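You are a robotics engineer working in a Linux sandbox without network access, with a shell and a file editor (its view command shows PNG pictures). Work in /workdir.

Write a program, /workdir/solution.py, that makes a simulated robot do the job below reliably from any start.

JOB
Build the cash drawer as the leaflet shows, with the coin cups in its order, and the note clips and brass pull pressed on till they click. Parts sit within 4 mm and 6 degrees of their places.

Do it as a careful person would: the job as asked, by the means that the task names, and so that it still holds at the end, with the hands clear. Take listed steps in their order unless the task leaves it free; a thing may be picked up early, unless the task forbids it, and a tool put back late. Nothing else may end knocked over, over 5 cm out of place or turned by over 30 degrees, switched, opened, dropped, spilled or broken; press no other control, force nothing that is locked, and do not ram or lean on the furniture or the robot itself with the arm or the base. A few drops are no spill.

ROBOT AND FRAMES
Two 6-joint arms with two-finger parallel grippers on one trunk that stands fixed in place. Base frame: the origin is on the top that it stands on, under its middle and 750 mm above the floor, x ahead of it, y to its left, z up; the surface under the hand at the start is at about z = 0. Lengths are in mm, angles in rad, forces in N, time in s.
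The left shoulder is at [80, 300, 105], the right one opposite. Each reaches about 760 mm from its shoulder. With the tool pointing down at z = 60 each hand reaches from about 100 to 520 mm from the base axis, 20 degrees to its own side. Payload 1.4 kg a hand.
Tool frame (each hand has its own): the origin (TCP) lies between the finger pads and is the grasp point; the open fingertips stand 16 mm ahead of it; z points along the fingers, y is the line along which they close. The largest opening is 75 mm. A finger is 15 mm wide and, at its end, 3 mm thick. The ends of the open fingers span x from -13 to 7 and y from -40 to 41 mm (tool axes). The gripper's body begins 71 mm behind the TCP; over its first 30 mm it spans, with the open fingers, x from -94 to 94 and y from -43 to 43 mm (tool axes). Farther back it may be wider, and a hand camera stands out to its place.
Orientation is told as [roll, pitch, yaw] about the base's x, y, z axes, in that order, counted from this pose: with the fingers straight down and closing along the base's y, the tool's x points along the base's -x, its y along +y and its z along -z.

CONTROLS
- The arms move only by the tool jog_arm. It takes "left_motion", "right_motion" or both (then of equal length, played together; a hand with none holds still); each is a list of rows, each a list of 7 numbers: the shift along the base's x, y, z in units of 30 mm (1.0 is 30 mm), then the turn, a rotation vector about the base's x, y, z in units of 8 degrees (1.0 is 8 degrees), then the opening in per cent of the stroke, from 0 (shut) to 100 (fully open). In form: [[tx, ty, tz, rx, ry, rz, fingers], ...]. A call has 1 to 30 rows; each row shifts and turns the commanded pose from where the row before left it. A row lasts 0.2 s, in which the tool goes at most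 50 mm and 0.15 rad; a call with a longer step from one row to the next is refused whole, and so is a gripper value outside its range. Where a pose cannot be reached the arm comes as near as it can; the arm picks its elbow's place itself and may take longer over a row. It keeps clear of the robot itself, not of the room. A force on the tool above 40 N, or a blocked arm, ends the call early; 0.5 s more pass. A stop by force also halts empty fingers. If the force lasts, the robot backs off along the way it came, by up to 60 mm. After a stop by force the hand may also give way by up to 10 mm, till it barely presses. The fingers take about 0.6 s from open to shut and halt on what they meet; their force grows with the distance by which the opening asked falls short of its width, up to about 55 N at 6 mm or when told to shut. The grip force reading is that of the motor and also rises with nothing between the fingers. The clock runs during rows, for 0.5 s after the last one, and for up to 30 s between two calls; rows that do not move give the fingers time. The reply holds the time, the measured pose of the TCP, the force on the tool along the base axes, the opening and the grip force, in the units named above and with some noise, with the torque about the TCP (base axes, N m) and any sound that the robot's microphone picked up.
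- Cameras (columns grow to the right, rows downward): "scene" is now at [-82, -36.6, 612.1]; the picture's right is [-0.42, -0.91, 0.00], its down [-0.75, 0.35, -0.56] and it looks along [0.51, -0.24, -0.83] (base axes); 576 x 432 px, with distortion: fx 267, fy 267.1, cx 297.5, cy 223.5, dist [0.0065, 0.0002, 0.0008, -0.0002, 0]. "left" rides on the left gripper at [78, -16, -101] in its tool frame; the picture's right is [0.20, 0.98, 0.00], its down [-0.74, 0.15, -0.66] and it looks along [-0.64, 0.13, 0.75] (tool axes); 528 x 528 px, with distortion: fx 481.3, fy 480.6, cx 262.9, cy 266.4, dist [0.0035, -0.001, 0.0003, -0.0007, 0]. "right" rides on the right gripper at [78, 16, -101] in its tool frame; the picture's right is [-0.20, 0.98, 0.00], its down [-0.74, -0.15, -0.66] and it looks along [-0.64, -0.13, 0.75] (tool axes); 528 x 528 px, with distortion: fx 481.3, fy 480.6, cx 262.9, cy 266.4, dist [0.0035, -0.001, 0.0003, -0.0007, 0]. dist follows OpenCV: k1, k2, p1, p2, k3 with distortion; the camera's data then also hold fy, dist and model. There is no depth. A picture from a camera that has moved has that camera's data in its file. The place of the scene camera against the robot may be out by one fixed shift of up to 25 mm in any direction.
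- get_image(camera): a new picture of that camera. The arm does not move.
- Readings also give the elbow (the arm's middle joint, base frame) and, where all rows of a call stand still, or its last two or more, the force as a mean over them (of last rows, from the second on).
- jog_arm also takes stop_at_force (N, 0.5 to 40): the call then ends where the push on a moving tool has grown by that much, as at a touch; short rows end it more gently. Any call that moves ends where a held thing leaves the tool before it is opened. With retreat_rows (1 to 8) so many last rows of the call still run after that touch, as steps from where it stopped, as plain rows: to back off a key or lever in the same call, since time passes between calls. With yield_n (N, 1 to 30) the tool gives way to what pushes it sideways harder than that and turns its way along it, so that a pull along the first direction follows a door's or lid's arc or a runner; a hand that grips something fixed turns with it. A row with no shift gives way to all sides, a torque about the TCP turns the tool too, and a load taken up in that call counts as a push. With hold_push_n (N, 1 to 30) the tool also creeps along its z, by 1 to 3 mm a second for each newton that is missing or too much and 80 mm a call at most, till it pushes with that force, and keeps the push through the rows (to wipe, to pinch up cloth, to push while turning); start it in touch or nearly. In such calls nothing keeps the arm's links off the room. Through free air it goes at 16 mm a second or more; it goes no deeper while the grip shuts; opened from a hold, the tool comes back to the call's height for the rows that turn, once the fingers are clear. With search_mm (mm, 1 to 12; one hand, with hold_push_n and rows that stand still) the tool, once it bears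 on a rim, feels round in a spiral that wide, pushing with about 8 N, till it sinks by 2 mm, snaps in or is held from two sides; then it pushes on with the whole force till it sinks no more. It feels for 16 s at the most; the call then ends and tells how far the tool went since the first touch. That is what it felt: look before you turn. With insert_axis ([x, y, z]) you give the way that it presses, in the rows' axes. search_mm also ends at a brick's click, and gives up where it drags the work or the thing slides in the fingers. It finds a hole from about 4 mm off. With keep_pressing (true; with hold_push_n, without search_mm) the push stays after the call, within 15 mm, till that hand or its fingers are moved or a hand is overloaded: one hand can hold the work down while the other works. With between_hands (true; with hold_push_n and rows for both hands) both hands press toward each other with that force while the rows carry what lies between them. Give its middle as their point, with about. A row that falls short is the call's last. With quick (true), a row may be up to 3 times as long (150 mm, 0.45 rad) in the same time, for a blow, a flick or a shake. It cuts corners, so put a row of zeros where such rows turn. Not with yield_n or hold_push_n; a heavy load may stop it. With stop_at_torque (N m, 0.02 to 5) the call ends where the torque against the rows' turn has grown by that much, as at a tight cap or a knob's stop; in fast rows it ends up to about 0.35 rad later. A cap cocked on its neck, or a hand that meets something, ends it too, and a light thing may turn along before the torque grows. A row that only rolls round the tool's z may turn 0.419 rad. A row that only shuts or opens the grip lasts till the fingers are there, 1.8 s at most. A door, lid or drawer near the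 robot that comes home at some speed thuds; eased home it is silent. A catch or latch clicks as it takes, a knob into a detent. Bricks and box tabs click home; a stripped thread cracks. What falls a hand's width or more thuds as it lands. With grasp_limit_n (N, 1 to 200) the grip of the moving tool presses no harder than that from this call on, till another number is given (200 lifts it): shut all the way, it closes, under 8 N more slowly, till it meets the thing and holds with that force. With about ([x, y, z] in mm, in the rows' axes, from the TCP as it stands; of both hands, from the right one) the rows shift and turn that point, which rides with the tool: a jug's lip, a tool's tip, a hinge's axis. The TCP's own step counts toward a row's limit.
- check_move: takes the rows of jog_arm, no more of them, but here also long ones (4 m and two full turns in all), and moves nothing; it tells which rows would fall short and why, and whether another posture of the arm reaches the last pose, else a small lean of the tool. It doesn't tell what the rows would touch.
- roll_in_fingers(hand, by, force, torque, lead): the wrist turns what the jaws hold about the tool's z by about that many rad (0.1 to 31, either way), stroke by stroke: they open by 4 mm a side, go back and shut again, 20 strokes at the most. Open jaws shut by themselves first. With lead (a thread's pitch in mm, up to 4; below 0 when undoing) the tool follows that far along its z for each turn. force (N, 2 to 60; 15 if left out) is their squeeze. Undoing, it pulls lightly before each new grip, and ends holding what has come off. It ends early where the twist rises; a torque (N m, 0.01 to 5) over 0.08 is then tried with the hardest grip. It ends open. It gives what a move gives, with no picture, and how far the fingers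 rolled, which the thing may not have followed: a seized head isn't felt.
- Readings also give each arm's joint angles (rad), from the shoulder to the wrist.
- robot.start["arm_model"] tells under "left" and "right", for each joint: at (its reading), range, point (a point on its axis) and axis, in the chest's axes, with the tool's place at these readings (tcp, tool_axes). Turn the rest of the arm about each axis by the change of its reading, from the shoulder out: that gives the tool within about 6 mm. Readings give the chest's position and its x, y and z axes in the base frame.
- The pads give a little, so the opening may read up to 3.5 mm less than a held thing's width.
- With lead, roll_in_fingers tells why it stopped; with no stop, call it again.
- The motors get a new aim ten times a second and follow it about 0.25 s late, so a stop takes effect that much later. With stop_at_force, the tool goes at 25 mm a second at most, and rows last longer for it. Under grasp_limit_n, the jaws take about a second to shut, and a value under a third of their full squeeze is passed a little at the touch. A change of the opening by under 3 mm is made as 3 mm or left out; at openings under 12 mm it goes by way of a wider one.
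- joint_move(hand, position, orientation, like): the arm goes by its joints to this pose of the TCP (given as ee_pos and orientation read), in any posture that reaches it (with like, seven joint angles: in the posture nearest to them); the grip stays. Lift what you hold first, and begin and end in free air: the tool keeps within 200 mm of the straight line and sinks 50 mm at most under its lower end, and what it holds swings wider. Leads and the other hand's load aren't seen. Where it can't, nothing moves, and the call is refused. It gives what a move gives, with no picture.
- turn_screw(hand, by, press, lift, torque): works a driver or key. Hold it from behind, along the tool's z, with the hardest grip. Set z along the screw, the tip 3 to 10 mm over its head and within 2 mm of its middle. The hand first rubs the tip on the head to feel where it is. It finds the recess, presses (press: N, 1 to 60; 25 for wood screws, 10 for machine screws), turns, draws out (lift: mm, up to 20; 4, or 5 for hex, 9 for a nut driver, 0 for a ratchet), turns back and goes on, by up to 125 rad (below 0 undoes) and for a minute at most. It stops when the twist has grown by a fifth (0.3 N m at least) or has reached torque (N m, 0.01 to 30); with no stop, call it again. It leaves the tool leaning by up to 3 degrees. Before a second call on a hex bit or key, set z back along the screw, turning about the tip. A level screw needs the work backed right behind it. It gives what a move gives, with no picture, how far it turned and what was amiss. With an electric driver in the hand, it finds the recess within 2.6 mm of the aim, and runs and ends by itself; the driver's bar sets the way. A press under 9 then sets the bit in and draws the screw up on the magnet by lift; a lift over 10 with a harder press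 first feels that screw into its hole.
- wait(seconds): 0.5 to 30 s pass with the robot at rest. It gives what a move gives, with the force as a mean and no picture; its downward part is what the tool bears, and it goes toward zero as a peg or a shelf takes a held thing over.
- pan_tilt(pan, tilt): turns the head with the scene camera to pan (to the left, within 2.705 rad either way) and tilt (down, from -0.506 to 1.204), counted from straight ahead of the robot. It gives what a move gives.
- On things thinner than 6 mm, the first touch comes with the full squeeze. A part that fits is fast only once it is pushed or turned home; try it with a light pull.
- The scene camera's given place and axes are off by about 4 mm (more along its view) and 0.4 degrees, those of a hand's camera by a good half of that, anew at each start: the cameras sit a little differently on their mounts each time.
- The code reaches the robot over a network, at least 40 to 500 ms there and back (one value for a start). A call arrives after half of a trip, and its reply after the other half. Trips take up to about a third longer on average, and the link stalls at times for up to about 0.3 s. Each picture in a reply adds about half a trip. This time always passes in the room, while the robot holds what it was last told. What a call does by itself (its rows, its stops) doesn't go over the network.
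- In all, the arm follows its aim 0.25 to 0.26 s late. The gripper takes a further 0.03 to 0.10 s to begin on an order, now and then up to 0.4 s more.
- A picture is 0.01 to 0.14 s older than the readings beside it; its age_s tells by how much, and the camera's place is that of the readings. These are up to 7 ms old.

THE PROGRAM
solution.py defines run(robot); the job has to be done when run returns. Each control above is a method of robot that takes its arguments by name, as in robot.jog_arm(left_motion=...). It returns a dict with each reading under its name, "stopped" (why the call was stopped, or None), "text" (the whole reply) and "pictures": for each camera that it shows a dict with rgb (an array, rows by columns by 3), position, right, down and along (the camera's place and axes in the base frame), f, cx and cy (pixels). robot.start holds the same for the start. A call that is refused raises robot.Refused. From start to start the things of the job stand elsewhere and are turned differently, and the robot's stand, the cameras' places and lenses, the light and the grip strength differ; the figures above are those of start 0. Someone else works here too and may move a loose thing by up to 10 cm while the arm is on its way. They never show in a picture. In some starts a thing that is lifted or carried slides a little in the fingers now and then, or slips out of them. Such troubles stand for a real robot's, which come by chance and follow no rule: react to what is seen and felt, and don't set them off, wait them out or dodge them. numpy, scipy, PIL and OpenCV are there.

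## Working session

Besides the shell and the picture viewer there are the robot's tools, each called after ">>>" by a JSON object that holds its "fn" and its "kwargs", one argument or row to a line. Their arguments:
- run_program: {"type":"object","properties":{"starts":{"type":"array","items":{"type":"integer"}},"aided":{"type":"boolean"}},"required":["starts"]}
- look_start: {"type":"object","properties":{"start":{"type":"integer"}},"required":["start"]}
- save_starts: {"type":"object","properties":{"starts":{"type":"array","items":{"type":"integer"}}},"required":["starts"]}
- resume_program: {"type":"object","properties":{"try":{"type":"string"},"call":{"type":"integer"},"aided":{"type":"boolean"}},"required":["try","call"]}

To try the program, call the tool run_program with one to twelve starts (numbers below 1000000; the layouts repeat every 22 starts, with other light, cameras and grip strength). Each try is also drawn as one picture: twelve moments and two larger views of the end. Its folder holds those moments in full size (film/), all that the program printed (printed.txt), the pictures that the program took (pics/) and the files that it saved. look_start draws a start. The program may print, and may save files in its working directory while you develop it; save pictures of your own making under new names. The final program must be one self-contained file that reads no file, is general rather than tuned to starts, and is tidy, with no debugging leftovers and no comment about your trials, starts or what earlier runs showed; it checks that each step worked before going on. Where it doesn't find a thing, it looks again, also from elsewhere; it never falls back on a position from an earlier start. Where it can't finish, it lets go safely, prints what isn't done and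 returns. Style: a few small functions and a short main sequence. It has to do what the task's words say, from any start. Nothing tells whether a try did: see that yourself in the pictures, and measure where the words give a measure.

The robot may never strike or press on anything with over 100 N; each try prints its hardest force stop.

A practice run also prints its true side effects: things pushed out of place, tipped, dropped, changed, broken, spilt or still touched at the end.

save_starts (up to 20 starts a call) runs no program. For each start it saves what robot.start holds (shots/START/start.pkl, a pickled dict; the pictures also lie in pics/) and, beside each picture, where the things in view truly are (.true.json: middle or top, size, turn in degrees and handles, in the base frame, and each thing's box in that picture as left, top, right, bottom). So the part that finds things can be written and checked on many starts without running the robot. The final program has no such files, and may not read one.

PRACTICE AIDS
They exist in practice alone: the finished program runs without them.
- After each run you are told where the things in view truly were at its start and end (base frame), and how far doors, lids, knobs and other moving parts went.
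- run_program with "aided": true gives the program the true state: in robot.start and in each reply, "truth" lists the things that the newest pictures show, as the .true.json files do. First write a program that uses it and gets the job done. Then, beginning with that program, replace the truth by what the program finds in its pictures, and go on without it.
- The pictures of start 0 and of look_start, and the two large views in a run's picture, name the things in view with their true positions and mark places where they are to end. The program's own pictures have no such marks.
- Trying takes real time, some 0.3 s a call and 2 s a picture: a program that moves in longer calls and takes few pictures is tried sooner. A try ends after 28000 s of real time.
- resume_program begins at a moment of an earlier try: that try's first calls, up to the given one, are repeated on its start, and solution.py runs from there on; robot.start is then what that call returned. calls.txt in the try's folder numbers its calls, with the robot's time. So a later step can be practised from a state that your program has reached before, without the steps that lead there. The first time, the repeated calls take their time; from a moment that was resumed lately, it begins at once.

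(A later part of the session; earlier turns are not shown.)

```bash
cd /workdir && cat src/h_handling.py; cat dev.py; cat build.py; nproc; free -g
```

```text
# ---------------------------------------------------------------- handling

STROKES = np.array([[2.5, 0], [-2.5, 0], [-1.2, 2.5], [-1.2, -2.5], [0.4, -2.5], [0.4, 2.5], [2.5, 1.4], [-3, 1.4], [-3, -1.4], [3, -1.4]])
STROKES = np.r_[STROKES, STROKES * 1.6]
SEAT = 5  # a part that is blocked no higher than this is on its seat


def hold(arm, part, grasp):
    """Makes the part ride in the hand, square between the pads."""
    error = to_twist(inv(arm.pose) @ part.pose @ grasp.pose) * [1, 0, 1, 0, 1, 0]
    local = from_twist(error) @ inv(grasp.pose)
    part.put(local, spread([1.5, 0.3, 1.5, 0.7, 1.5, 0.5], inv(local)), arm)
    arm.load, part.sure, part.clicked = part, False, False


def stand_off(world, arm, tool, least):
    """A tool pose drawn back at least so far, and till the fingers can open wide."""
    poses = tool @ np.array([pose(z=-least - more) for more in range(0, 51, 10)])
    q = arm.solve(poses, lever=60)[0]
    return poses[np.min([world.room(arm, q, opening) for opening in (35, 55, 75)], 0).clip(max=4).argmax()]


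def come_over(world, arm, part, tool):
    """Brings the hand to just short of a pose on the part, and makes sure that the part is still there."""
    world.travel(arm, arm.solve(stand_off(world, arm, part.pose @ tool, 55), lever=60)[0])
    for _ in range(3):
        before = part.pose @ tool
        if not sees(world, world.snap(arm), part):
            raise Trouble('it is not where it was')
        if norm(to_twist(inv(before) @ part.pose @ tool) * [1, 1, 1, 60, 60, 60]) < 6:
            break
        arm.line(stand_off(world, arm, part.pose @ tool, 50))
    arm.line(stand_off(world, arm, part.pose @ tool, 30), 10, free=True)
    if not sees(world, world.snap(arm), part):
        raise Trouble('it is not where it was')


def grab(world, arm, part, grasp, skew=SKEWS[0]):
    """Shuts a hand on the part. The grasp stays on the part's list of failed ones till the caller strikes it off."""
    tool = grasp.pose @ skew
    come_over(world, arm, part, tool)
    part.failed.append((arm, grasp))
    arm.open(grasp.width + PLAY_ROOM)
    arm.settle(stand_off(world, arm, part.pose @ tool, 30), 2.5)
    arm.line(part.pose @ tool, 10, free=True)
    arm.settle(part.pose @ tool)
    if norm((inv(part.pose @ tool) @ arm.pose)[:3, 3]) > 5:
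        raise Trouble('the hand does not get to it')
    arm.open(0, grasp.squeeze)
    arm.grasp = grasp
    if not arm.grips():
        raise Trouble(f'the fingers shut to {arm.width} mm')
    hold(arm, part, grasp)


def pick(world, part, leg):
    """Takes the part and lifts it, right out of the drawer if it is in there."""
    off = astray(world, part).mean(0)
    grab(world, leg.arm, part, leg.grasp, leg.skew)
    leg.arm.line(pose(z=max(28, (part.kind.entry + 10 - off[2]) * (norm(off[:2]) < 10))) @ leg.arm.pose, 10, free=True)
    look_at_load(world, leg.arm)
    part.failed.pop()


def pass_over(world, giver, options):
    """Hands the load to the other arm, in the first of some grasps that it can reach."""
    part = giver.load
    for grasp in options:
        angles = meeting(world, giver, grasp)
        if angles is not None:
            world.travel(giver, angles)
            grab(world, giver.other, part, grasp)
            release(world, giver)
            look_at_load(world, giver.other)
            return part.failed.pop()
    raise Trouble('the hands cannot meet')


def release(world, arm, force=0, back=60):
    """Opens the hand, while it bears down with a force, and backs it away."""
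    arm.load = None
    arm.push(force)
    arm.open(arm.width + PLAY_ROOM)
    arm.line(stand_off(world, arm, arm.pose, back), 12, free=True)
    arm.open(75)


def look_at_load(world, arm):
    """Measures how the held part lies in the fingers, where it may have slid or swung."""
    part, view = arm.load, world.snap(arm)
    world.orient(view)
    for slack in 1, 3, 7:
        part.doubt(spread([1.5 * slack, 0, 1.5 * slack, 0.3, 1.5 * slack, 0.3 * slack ** 2], inv(part.local)))
        share, weight = fit(view, [part], 0.5)[part]
        if share >= 0.5 and weight > 8:
            return
    raise Trouble('it does not show in the hand')


def set_down(world, arm, place):
    part = arm.load
    world.travel(arm, arm.solve(pose(z=25) @ place @ inv(part.local), lever=60)[0])
    look_at_load(world, arm)
    arm.line(pose(z=-7) @ place @ inv(part.local), 5)
    error = to_twist(part.pose @ inv(place) @ pose(*place[:2, 3]))
    part.lay(pose(*error[:2], yaw=np.degrees(error[5])) @ pose(*-place[:2, 3]) @ place, [3, 3, 0.3, 0.3, 0.3, 3])
    release(world, arm)
    part.sure, part.failed = sees(world, world.snap(arm), part), []


def aim(world, part, x, y, z):
    """The tool pose that holds the part so far off its place."""
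    return world.case.pose @ pose(x, y, z) @ part.goal @ inv(part.local)


def astray(world, part):
    """How far the part's corners are off their places, along the case's axes."""
    return apply(inv(world.case.pose) @ part.pose, part.shape.corners) - apply(part.goal, part.shape.corners)


def offset(world, part):
    """How far the part is off its place: across on average, and upward at its highest corner."""
    off = astray(world, part)
    return np.r_[off[:, :2].mean(0), off[:, 2].max()]


def step_down(world, arm, spot):
    """Tries to lower the held part, level, by a step. Boards swing easily, so they are watched all the way."""
    part, before = arm.load, offset(world, arm.load)
    arm.line(aim(world, part, *spot - 0.6 * np.clip(before[:2] - spot, -1.5, 1.5), before[2] - 9), 3)
    if part in world.boards or offset(world, part)[2] > before[2] - 5:
        look_at_load(world, arm)
    return offset(world, part)


def slide(world, arm, spot):
    """Drags the held part towards a spot while it bears lightly on what blocks it. Returns where it got to."""
    way = spot - offset(world, arm.load)[:2]
    goal, drag = pose(*way) @ arm.pose, 0.8 * way / max(norm(way), 1)
    for _ in range(3):
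        arm.line(goal, 1.2, force=np.r_[drag, -5])
        short = (goal - arm.pose)[:3, 3]
        if norm(short[:2]) < 1 or short[2] > 1.5:
            break
        drag += 0.3 * np.clip(short[:2], -4, 4)
    return offset(world, arm.load)[:2]


def has_swung(arm):
    return turn_between(inv(arm.grasp.pose), arm.load.local) > 16


def work_in(world, arm):
    """Lowers the held part, and feels about for the way on wherever it is blocked. Returns the height reached."""
    centre = spot = np.array([arm.load.kind.slack, 0])
    lowest, tries = offset(world, arm.load)[2], 0
    while True:
        off = step_down(world, arm, spot)
        if off[2] < lowest - 3:
            centre = spot = off[:2] if tries else centre
            lowest, tries = off[2], 0
        elif off[2] < SEAT or tries == len(STROKES) or has_swung(arm):
            return off[2]
        else:
            lowest = lowest if tries else off[2]
            spot, tries = slide(world, arm, centre + STROKES[tries]), tries + 1


def press(arm):
    """Presses down ever harder, till something clicks."""
    with suppress(Stopped):
        for force in range(8, 41, 4):
            if not arm.clicked:
                arm.push(force)


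def line_up(world, arm):
    """Holds the part just over its way in."""
    part = arm.load
    for height in 20, 8:
        arm.line(aim(world, part, part.kind.slack, 0, part.kind.entry + height), 4, free=True)
        look_at_load(world, arm)
    arm.settle(aim(world, part, part.kind.slack, 0, part.kind.entry + 7), 1.0)


def fit_in(world, arm):
    """Works the held part into its place in the case, lets go and looks at it.

    A board that has swung in the fingers, but is well inside its slots, is left to slide down by itself.
    """
    part, arm.clicked = arm.load, False
    world.travel(arm, arm.solve(aim(world, part, 0, 0, part.kind.entry + 28), lever=60)[0])
    for last_try in False, False, True:
        line_up(world, arm)
        height = work_in(world, arm)
        if height < SEAT or has_swung(arm) and part in world.boards and height < part.kind.entry - 10:
            break
        if last_try or has_swung(arm):
            raise Trouble('it does not go in')
    if part.kind.clicks:
        press(arm)
    world.case.doubt(spread([0.6, 0.6, 0, 0, 0, 0.2]))
    part.put(part.goal, spread([3, 3, max(1, height / 2), 0.5, 0.5, 0.5]), world.case)
    release(world, arm, 9 * part.kind.clicks)
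    part.clicked = arm.clicked
    part.sure = sees(world, world.snap(arm), part) and is_seated(world, part)


def is_seated(world, part):
    """Whether the part is seen at its place; heights are seen less well than the rest."""
    return norm(astray(world, part) * [1, 1, 0.7]).max() < 4 + 2 * part.clicked


def put_away(world, arm):
    """Lifts what a hand holds clear of the drawer and sets it down: on the table, else across the case's walls."""
    part = arm.load
    places, held = list(free_places(world, part, 60)), skewed(arm.grasp, inv(part.local @ arm.grasp.pose))
    costs = [tool_costs(world, part, place, [held])[world.arms.index(arm), 0] for place in places]
    if part.kind in (BACK, RAIL, FRONT):
        places.append(world.case.pose @ pose(-0.25 * part.goal[0, 3], 0, part.kind.entry) @ part.goal)
        costs.append(99)
    if min(costs, default=np.inf) == np.inf:
        raise Trouble('there is no room to put it down')
    arm.line(pose(z=np.clip(80 - apply(part.pose, part.shape.corners)[:, 2].min(), 0, 75)) @ arm.pose, 6)
    set_down(world, arm, places[np.argmin(costs)])


def recover(world, part):
    """Frees the hands after a mishap, an empty one first."""
    for arm in sorted(world.arms, key=lambda arm: arm.load is not None):
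        if arm.load:
            with suppress(Trouble):
                arm.push()
                put_away(world, arm)
        if arm.load:
            arm.load.lay(arm.load.pose, [10, 10, 10, 5, 5, 5])
        if arm.load or not world.is_parked(arm):
            with suppress(Trouble):
                release(world, arm, back=50 * (arm.pose[2, 3] < 100 or arm.other.load is not None))
    part.sure = False
"""development wrapper: logging, checkpoints, truth"""
import os
os.environ.setdefault('OPENBLAS_NUM_THREADS','1')
import sys,pickle,time,io,copy,numpy as np,cv2
import sol
from sol import *
np.set_printoptions(precision=2,suppress=True,linewidth=200)
REG={id(v):k for k,v in vars(sol).items() if k.isupper() and isinstance(v,(Kind,Shape))}
REG.update({id(g):'%s.grasps[%d]'%(k,i) for k,v in vars(sol).items() if k.isupper() and hasattr(v,'grasps') for i,g in enumerate(v.grasps)})
REG.update({id(v.shape):k+'.shape' for k,v in vars(sol).items() if k.isupper() and hasattr(v,'grasps')})
class Proxy:
    def __init__(s,robot,n=0): s._r=robot; s.start=robot.start; s.Refused=robot.Refused; s.n=n; s.truth=robot.start.get('truth'); s.t=0; s.pic=None
    def __getattr__(s,k):
        f=getattr(s._r,k)
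        def g(**kw):
            try: r=f(**kw)
            except s.Refused as e: print('   REFUSED',k,s.n,e); s.n+=1; raise
            s.n+=1
            if isinstance(r,dict):
                if r.get('truth'): s.truth=r['truth']
                s.t=r.get('time_s',s.t)
                if k=='get_image': s.pic=r['pictures'][kw['camera']]; s.picn=s.n; s.cam=kw['camera']
                elif k in('jog_arm','joint_move'):
                    extra=[l for l in r['text'].split('\n') if l and not l.startswith(('left_','right_','left j','right j','chest','head','time_s'))]
                    if extra: print('   [%d] %s'%(s.n,' / '.join(extra)[:300]))
            return r
        return g
View.__getstate__=lambda s:{**vars(s),'maps':{}}
class P(pickle.Pickler):
    def persistent_id(s,o):
        if isinstance(o,Proxy): return 'robot'
        return REG.get(id(o))
def dump(o,f):
    with open(f,'wb') as h: P(h).dump(o)
def load(f,robot=None):
    class U(pickle.Unpickler):
        def persistent_load(s,k): return robot if k=='robot' else eval(k,vars(sol))
    return U(open(f,'rb')).load()
def overlay(view,bodies=None,scale=1):
    im=cv2.resize(view.rgb,None,fx=scale,fy=scale,interpolation=cv2.INTER_CUBIC)
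    m=cv2.resize(view.open,None,fx=scale,fy=scale,interpolation=cv2.INTER_NEAREST)==0; im[m]=im[m]//2+[40,0,0]
    bodies=bodies or [n for n,_ in view.scene if isinstance(n,Body) and n.known]
    if bodies:
        o=view.outline(bodies,piece=8)
        for uv,t,w,b in zip(o.pixels,o.along,o.weight,o.body):
            p,q=[tuple(np.round(((uv+k*t*.55+.5)*scale-.5)*16).astype(int)) for k in(-1,1)]
            cv2.line(im,p,q,(0,255,0) if bodies[b].sure else (255,0,255),1,cv2.LINE_AA,4)
    return im if view.size[0]!=view.size[1] else im[::-1,::-1]
S=SimpleNamespace(world=None,quiet=False)
_fit,_snap=sol.fit,World.snap
def snap(self,arm=None):
    v=_snap(self,arm); r=self.robot
    if isinstance(r,Proxy):
        pic=dict(r.pic); pic['rgb']=cv2.imencode('.png',pic['rgb'])[1]; v.n=r.n
        keep,self.overview=self.overview,None; dump((self,arm,pic),'v%04d.pkl'%r.n); self.overview=keep
    return v
def fit(view,bodies,*a,**k):
    t=time.time(); before=view.camera.pose; loc={b:b.local for b in bodies}; out=_fit(view,bodies,*a,**k)
    d=to_twist(inv(before)@view.camera.pose); n=getattr(view,'n',0)
    def moved(b):
        e=to_twist(inv(loc[b])@b.local); return '' if norm(e[:3])<.5 and norm(e[3:])<.01 else ' d%.1f/%.1f'%(norm(e[:3]),np.degrees(norm(e[3:])))
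    if not S.quiet: print('  fit %d cam %.1fmm %.2fdeg %.1fs '%(n,norm(d[:3]),np.degrees(norm(d[3:])),time.time()-t)+', '.join('%s %.2f/%d%s'%(b.name[:7],s,w,moved(b)) for b,(s,w) in out.items() if w>1))
    if n and S.quiet!=2: cv2.imwrite('o%04d.jpg'%n,overlay(view)[...,::-1],[1,92])
    return out
sol.fit=fit; World.snap=snap
def replay(f):
    """world and view as they were when the picture was taken"""
    class R:
        def get_image(s,camera): return {'pictures':{camera:pic}}
    w,arm,pic=load(f,R()); pic['rgb']=cv2.imdecode(pic['rgb'],1)
    return w,arm,_snap(w,arm)
def checkpoint(w,tag,extra=None):
    dump((w,extra),'ck%04d.pkl'%w.robot.n); print('CHECKPOINT',tag,w.robot.n,'t=%.0f'%w.robot.t)
def resume(robot,run,n):
    w,e=load('/workdir/runs/%s/ck%04d.pkl'%(run,n),Proxy(robot,n)); S.world=w
    return w,e
def show(T):
    return '(%.1f %.1f %.1f | %.2f %.2f %.2f)'%(*T[:3,3],*Rotation.from_matrix(T[:3,:3]).as_euler('xyz',degrees=True))
def calib(a):
    x=a.kalman.x; print(' ',a.side,'b',x[a.shift],'d',np.degrees(x[a.offset]),'k',x[a.scale]*100,'mount',x[a.camera.slots]*[1,1,1,57,57,57])
def truth_pose(t):
    T=pose(*t['centre'],yaw=t['yaw']+90); n=t['name']
    if 'cup' in n: return T@pose(z=-27)
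    if 'clip' in n: return T@pose(39,0,17.5)
    if 'pull' in n: return T@pose(6.2,0,7)
    if 'divider' in n: return T@pose(yaw=-90)
    return T
def seed(w,things):
    """places from the truth"""
    by=lambda k:[t for t in things if k in t['name']]
    d=min(by('divider'),key=lambda t:t['centre'][0])['centre']; cx,cy=d[0]+69,d[1]+345
    w.jig.lay(pose(cx,cy),[.01,.01,.01,0,0,0]); w.case.lay(pose(cx,cy),[.1,.1,.01,0,0,.02],w.jig); w.rack.lay(pose(cx+21,cy-345),[3,3,.01,0,0,.5]); w.holder.lay(pose(cx+127,cy+315),[3,3,.01,0,0,.5])
    w.leaflet.lay(pose(cx+180,cy-240),[1,1,0,0,0,1])
    for b,t in zip(w.boards,by('back')+by('rail')+by('divider')+by('front')):
        b.lay(truth_pose(t),[.7,2,.1,.1,1,.3],w.rack if abs(t['centre'][1]-cy+345)<10 and t['centre'][0]>cx-100 else None)
    for b,t in list(zip(w.cups,by('cup')))+list(zip(w.clips,by('clip')))+list(zip([w.pull],by('pull'))):
        T=truth_pose(t)
        if b.kind is CLIP and t['centre'][2]<16: T=pose(*t['centre'],yaw=t['yaw']+90)@pose(roll=90)@pose(39,0,17.5)
        b.lay(T,[4,4,.3,.3,.3,4])
    for b in w.bodies: b.sure=b.known

LOG=[]
_follow=Arm.follow
def follow(a,way,speed=40,force=np.zeros(3),still=1,free=False):
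    q0=a.q
    try: out=_follow(a,way,speed,force,still,free)
    except Trouble: print('FOLLOW FAILED from',q0,'to',way[-1],'at',a.q,'cmd',a.command,show(a.pose)); raise
    return out
Arm.follow=follow
def wrap(name,before=None,after=None):
    f=getattr(sol,name)
    def g(*a,**k):
        if before: before(*a,**k)
        out=f(*a,**k)
        if after: after(out,*a,**k)
        return out
    setattr(sol,name,g); globals()[name]=g
def off(w,p): return show(inv(w.case.pose@p.goal)@p.pose) if p.goal is not None else ''
def at(w): return '[%d]'%w.robot.n if isinstance(w.robot,Proxy) else ''
def timed(name,say):
    f=getattr(sol,name)
    def g(*a,**k):
        t=time.time(); out=f(*a,**k); print(say(out,*a,**k),'%.0fs'%(time.time()-t)); return out
    setattr(sol,name,g); globals()[name]=g
def tilt(T): return np.degrees(np.arccos(np.clip(-T[2,2],-1,1)))
timed('next_leg',lambda l,w,p,aside=False:'LEG %s %s %s grasp %d tilt %.0f skew %d -> %s'%(p.name,'ASIDE'*aside,l.arm.side,[g is l.grasp for g in p.kind.grasps].index(True),tilt(p.pose@l.grasp.pose),[s is l.skew for s in SKEWS].index(True),'PASS '*bool(l.takers)+('home tilt %.0f'%tilt(w.case.pose@p.goal@(l.takers+[l.grasp])[0].pose) if l.place is None else show(l.place))))
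wrap('look_at_load',None,lambda o,w,a:print('   in hand',at(w),show(a.load.local@a.grasp.pose),'off',off(w,a.load)))
wrap('hold',lambda a,p,g:print(' hold',at(a),'width',a.width,show(inv(p.pose@g.pose)@a.pose)))
wrap('work_in',None,lambda o,w,a:print('   WORKED to %.1f'%o,at(w),off(w,a.load)))
wrap('step_down',None,lambda o,w,a,s:print('   step',at(w),s,'top %.1f'%o[2],off(w,a.load),'F %.0f %.0f %.0f'%tuple(a.force)))
wrap('slide',None,lambda o,w,a,s:print('   slide',at(w),s,'->',offset(w,a.load),'F %.0f %.0f %.0f'%tuple(a.force)))
wrap('find',lambda w,p:print('find',p.name,at(w)),lambda o,w,p:print('FOUND',p.name,at(w),show(p.pose)))
wrap('calibrate',None,lambda o,w,a:calib(a))
wrap('locate',lambda w,p:print('locate',p.name,at(w)),lambda o,w,p:print('LOCATED',p.name,at(w),show(p.pose)))
wrap('confirm',None,lambda o,w,p:o or print(' NOT CONFIRMED',p.name,at(w)))
wrap('examine',lambda w,p,x,e:print(' examine',x,at(w)))
import traceback
wrap('recover',lambda w,p:(isinstance(sys.exc_info()[1],(Trouble,type(None))) or traceback.print_exc(file=sys.stdout),print('RECOVER',at(w),[(a.side,a.width,bool(a.load)) for a in w.arms]),dump((w,None),'tr%04d.pkl'%w.robot.n)))
wrap('pass_over',lambda w,a,o:print('PASS',at(w)),lambda r,w,a,o:print('PASSED',at(w),a.q,a.other.q))
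timed('meeting',lambda q,w,a,g:'  meeting grasp %d %s'%([x is g for x in a.load.kind.grasps].index(True),q))
wrap('read_leaflet',None,lambda o,w:(setattr(w,'read',True),print('LEAFLET',[c.colour for c in w.cups],at(w))))
wrap('has_moved',None,lambda o,w,v,p:o and print('HAS MOVED',p.name,at(w)))
wrap('get_ready',None,lambda o,w:checkpoint(w,'ready'))
wrap('advance',None,lambda o,w,p:p.fitted and checkpoint(w,'FITTED '+p.name))
wrap('fit_in',lambda w,a:setattr(S,'p',a.load),lambda o,w,a:print(' PLACED',at(w),S.p.sure,S.p.clicked,off(w,S.p),'%.1f'%norm(astray(w,S.p)).max()))
_wp=sol.weigh_poses
def weigh_poses(w,v,p,*a):
    q=S.quiet; S.quiet=2
    try: tr=_wp(w,v,p,*a)
    finally: S.quiet=q
    if tr and not q:
        second=max([x.score for x in tr if apart(p,x.pose,tr[0].pose)>10],default=0)
        print('  weigh %d %.2f/%d score %d rival %d'%(getattr(v,'n',0),tr[0].share,tr[0].weight,tr[0].score,second),show(tr[0].pose),'' if looks_right(w,v,p,tr[0].pose) else 'COLOUR')
    return tr
sol.weigh_poses=weigh_poses
_tp=sol.try_pose
def try_pose(*a,**k):
    q=S.quiet; S.quiet=2
    try: return _tp(*a,**k)
    finally: S.quiet=q
sol.try_pose=try_pose
_push=Arm.push
def push(a,force=0):
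    _push(a,force)
    if force: print('   press',at(a),force,off(S.world,a.load) if a.load else show(a.pose),'F',a.force)
Arm.push=push
_travel=World.travel
def travel(w,a,goal,**k):
    try: return _travel(w,a,goal,**k)
    except Trouble as e:
        print('TRAVEL FAILED',e,at(w),a.side,a.q,show(a.pose),'->',goal,show(a.forward(goal)),'room',w.room(a,np.array([a.q,goal])))
        if isinstance(w.robot,Proxy): dump((w,a,goal),'travel%d.pkl'%w.robot.n)
        raise
World.travel=travel
_init=World.__init__
def init(w,r): _init(w,r); S.world=w
World.__init__=init
def main(robot):
    import traceback
    out=sys.stdout; sys.stdout=open('log.txt','w',buffering=1); t0=time.time()
    try:
        if os.path.exists('/workdir/from.txt'):
            r,f=open('/workdir/from.txt').read().split(); robot=Proxy(robot,int(f[2:])); w,_=load('/workdir/runs/%s/%s.pkl'%(r,f),robot); S.world=w
            sol.World=lambda r:w; sol.get_ready=lambda w:0
            if f[:2]=='tr': recover(w,[p for p in w.parts if not p.fitted][0])
            if hasattr(w,'read'): sol.read_leaflet=lambda w:0
        else: robot=Proxy(robot)
        if os.path.exists('/workdir/hook.py'): exec(open('/workdir/hook.py').read(),globals())
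        sol.run(robot)
    except Exception: traceback.print_exc(file=sys.stdout)
    print('END t=%.0f calls=%d real=%.0f cpu=%.0f'%(robot.t,robot.n,time.time()-t0,time.process_time()))
    sys.stdout=out; print(''.join(open('log.txt').readlines()[-2:]))
import glob,sys
src=''.join(open(f).read() for f in sorted(glob.glob('/workdir/src/*.py')))
open('/workdir/sol.py','w').write(src)
if len(sys.argv)>1: open('/workdir/solution.py','w').write(src)
2
               total        used        free      shared  buff/cache   available
Mem:               3           0           3           0           0           3
Swap:              0           0           0
```

```bash
cd /workdir && ls runs | tail -12; cat lg.sh; cat ms.py; cat z.py; cat st.py; cat st2.py; cat sub.py; cat solution.py
```

```text
033_start18
034_start18
035_start23
035_start24
035_start25
035_start28
035_start30
035_start33
035_start34
035_start36
035_start4
035_start40
# usage: lg.sh RUN [pattern-to-drop]
grep -v "^  fit\|^$\|^locate\|   in hand\|\] aim \|   press \|^ hold\|CHECKPOINT\|${2:-zzzz}" runs/$1/log.txt | cut -c1-${3:-150}
import sys,cv2,numpy as np
run=sys.argv[1]; ns=sys.argv[2:]; ims=[]
for n in ns:
    im=cv2.imread('runs/%s/o%04d.jpg'%(run,int(n)))
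    if im is None: print('no',n); continue
    im=cv2.copyMakeBorder(im,0,528-im.shape[0],0,576-im.shape[1],0); cv2.putText(im,n,(3,16),0,.6,(0,255,255),2); ims.append(im)
c=min(3,len(ims)); ims+=[ims[0]*0]*(-len(ims)%c)
cv2.imwrite('tmp/a.png',cv2.vconcat([cv2.hconcat(ims[i:i+c]) for i in range(0,len(ims),c)]))
# zoomed raw | overlay of a saved view: z.py RUN n x0 y0 size [n x0 y0 size ...]
from dev import *
S.quiet=2
run=sys.argv[1]; a=list(map(int,sys.argv[2:])); cols=[]
for n,x,y,s in zip(*[iter(a)]*4):
    w,arm,v=replay('runs/%s/v%04d.pkl'%(run,n)); k=max(1,round(560/s))
    w.orient(v)
    raw=cv2.resize(v.rgb,None,fx=k,fy=k,interpolation=cv2.INTER_CUBIC)[::-1,::-1]; v.open[:]=1; ov=overlay(v,scale=k)
    cols.append(cv2.vconcat([cv2.resize(np.ascontiguousarray(im[y*k:(y+s)*k,x*k:(x+s)*k]),(500,500)) for im in (raw,ov)]))
cv2.imwrite('tmp/a.png',cv2.hconcat(cols)[...,::-1])
import sys,re,glob
rows=[]
for f in sorted(glob.glob('runs/%s*/log.txt'%sys.argv[1])):
    s=f.split('start')[1].split('/')[0]; name=None; steps=[]
    for l in open(f):
        if l.startswith('LEG'): name=l.split()[1:3]; name='cup' if 'cup' in name else ' '.join(name)[:7]; arm=('L' if ' left ' in l else 'R')+l.split('home tilt')[-1].split()[0][:2]; steps=[]
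        m=re.match(r'   step \[(\d+)\] \[.*?\] top (\S+) \((\S+) (\S+) (\S+) \| (\S+) (\S+) (\S+)\)',l)
        if m: steps.append([float(x) for x in m.groups()])
        if l.startswith(('   slide','   peck')): steps.append(None)
        if 'WORKED' in l:
            out='';n=0;last=None
            for k,st in enumerate(steps):
                if st is None:
                    if not n: out+=' B%.0f(%.1f,%.1f)'%(last[1],last[2],last[3]); h=last[1]
                    n+=1
                else:
                    if n and st[1]<h-3: out+='x%d>(%.1f,%.1f)'%(n,st[2],st[3]); n=0
                    last=st
            if n: out+='x%d FAIL'%n
            rows.append((name,s,arm,out,last)); steps=[]
for name in sorted({r[0] for r in rows}):
    rs=[r for r in rows if r[0]==name]; ok=[r for r in rs if not r[3]]
    print(name,len(rs),'direct',len(ok),' '.join('%.1f,%.1f/%.0f'%(r[4][2],r[4][3],r[4][1]) for r in ok[:int(sys.argv[2]) if len(sys.argv)>2 else 12]))
    for r in rs:
        if r[3]: print('   ',r[1],r[2],'[%d]'%r[4][0],r[3],'end %.1f,%.1f/%.0f'%(r[4][2],r[4][3],r[4][1]))
import sys,re,glob,numpy as np
np.set_printoptions(precision=1,suppress=True,linewidth=200)
num=lambda s:np.array([float(x) for x in re.findall(r'-?\d+\.\d+',s)])
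rows=[]
for f in sorted(glob.glob('runs/%s*/log.txt'%sys.argv[1])):
    s=f.split('start')[1].split('/')[0]
    for l in open(f):
        if l.startswith('LEG'): name=l.split()[1:3]; name='cup' if 'cup' in name else ' '.join(name)[:7]; g=('L' if ' left ' in l else 'R')+l.split('grasp ')[1].split()[0]; hands=[]; blocked=False
        if l.startswith(' hold'): hold=num(l)[1:]; hands=[]
        if 'in hand' in l: hands.append(num(l)[:6])
        if 'slide' in l or 'peck' in l: blocked=True
        if 'WORKED' in l and num(l)[0]<5:
            e=num(l)[1:]; rows.append('%s %3s %3s%s hold %s first %s third %s last %s | seat %s'%(name,s,g,'*'*blocked,hold[[0,2,4]],hands[0][[0,2,4]],hands[min(2,len(hands)-1)][[0,2,4]],hands[-1][[0,2,4]],e))
for r in sorted(rows):
    if re.match(sys.argv[2],r): print(r)
def sub(f,a,b):
    s=open(f).read(); assert s.count(a)>=1,(f,a); open(f,'w').write(s.replace(a,b,1))
def cut(f,a,b,new):
    s=open(f).read(); i=s.index(a); j=s.index(b,i+1) if b else len(s); open(f,'w').write(s[:i]+new+s[j:])
import sys; sys.path.insert(0,'/workdir')
from dev import main as run
```

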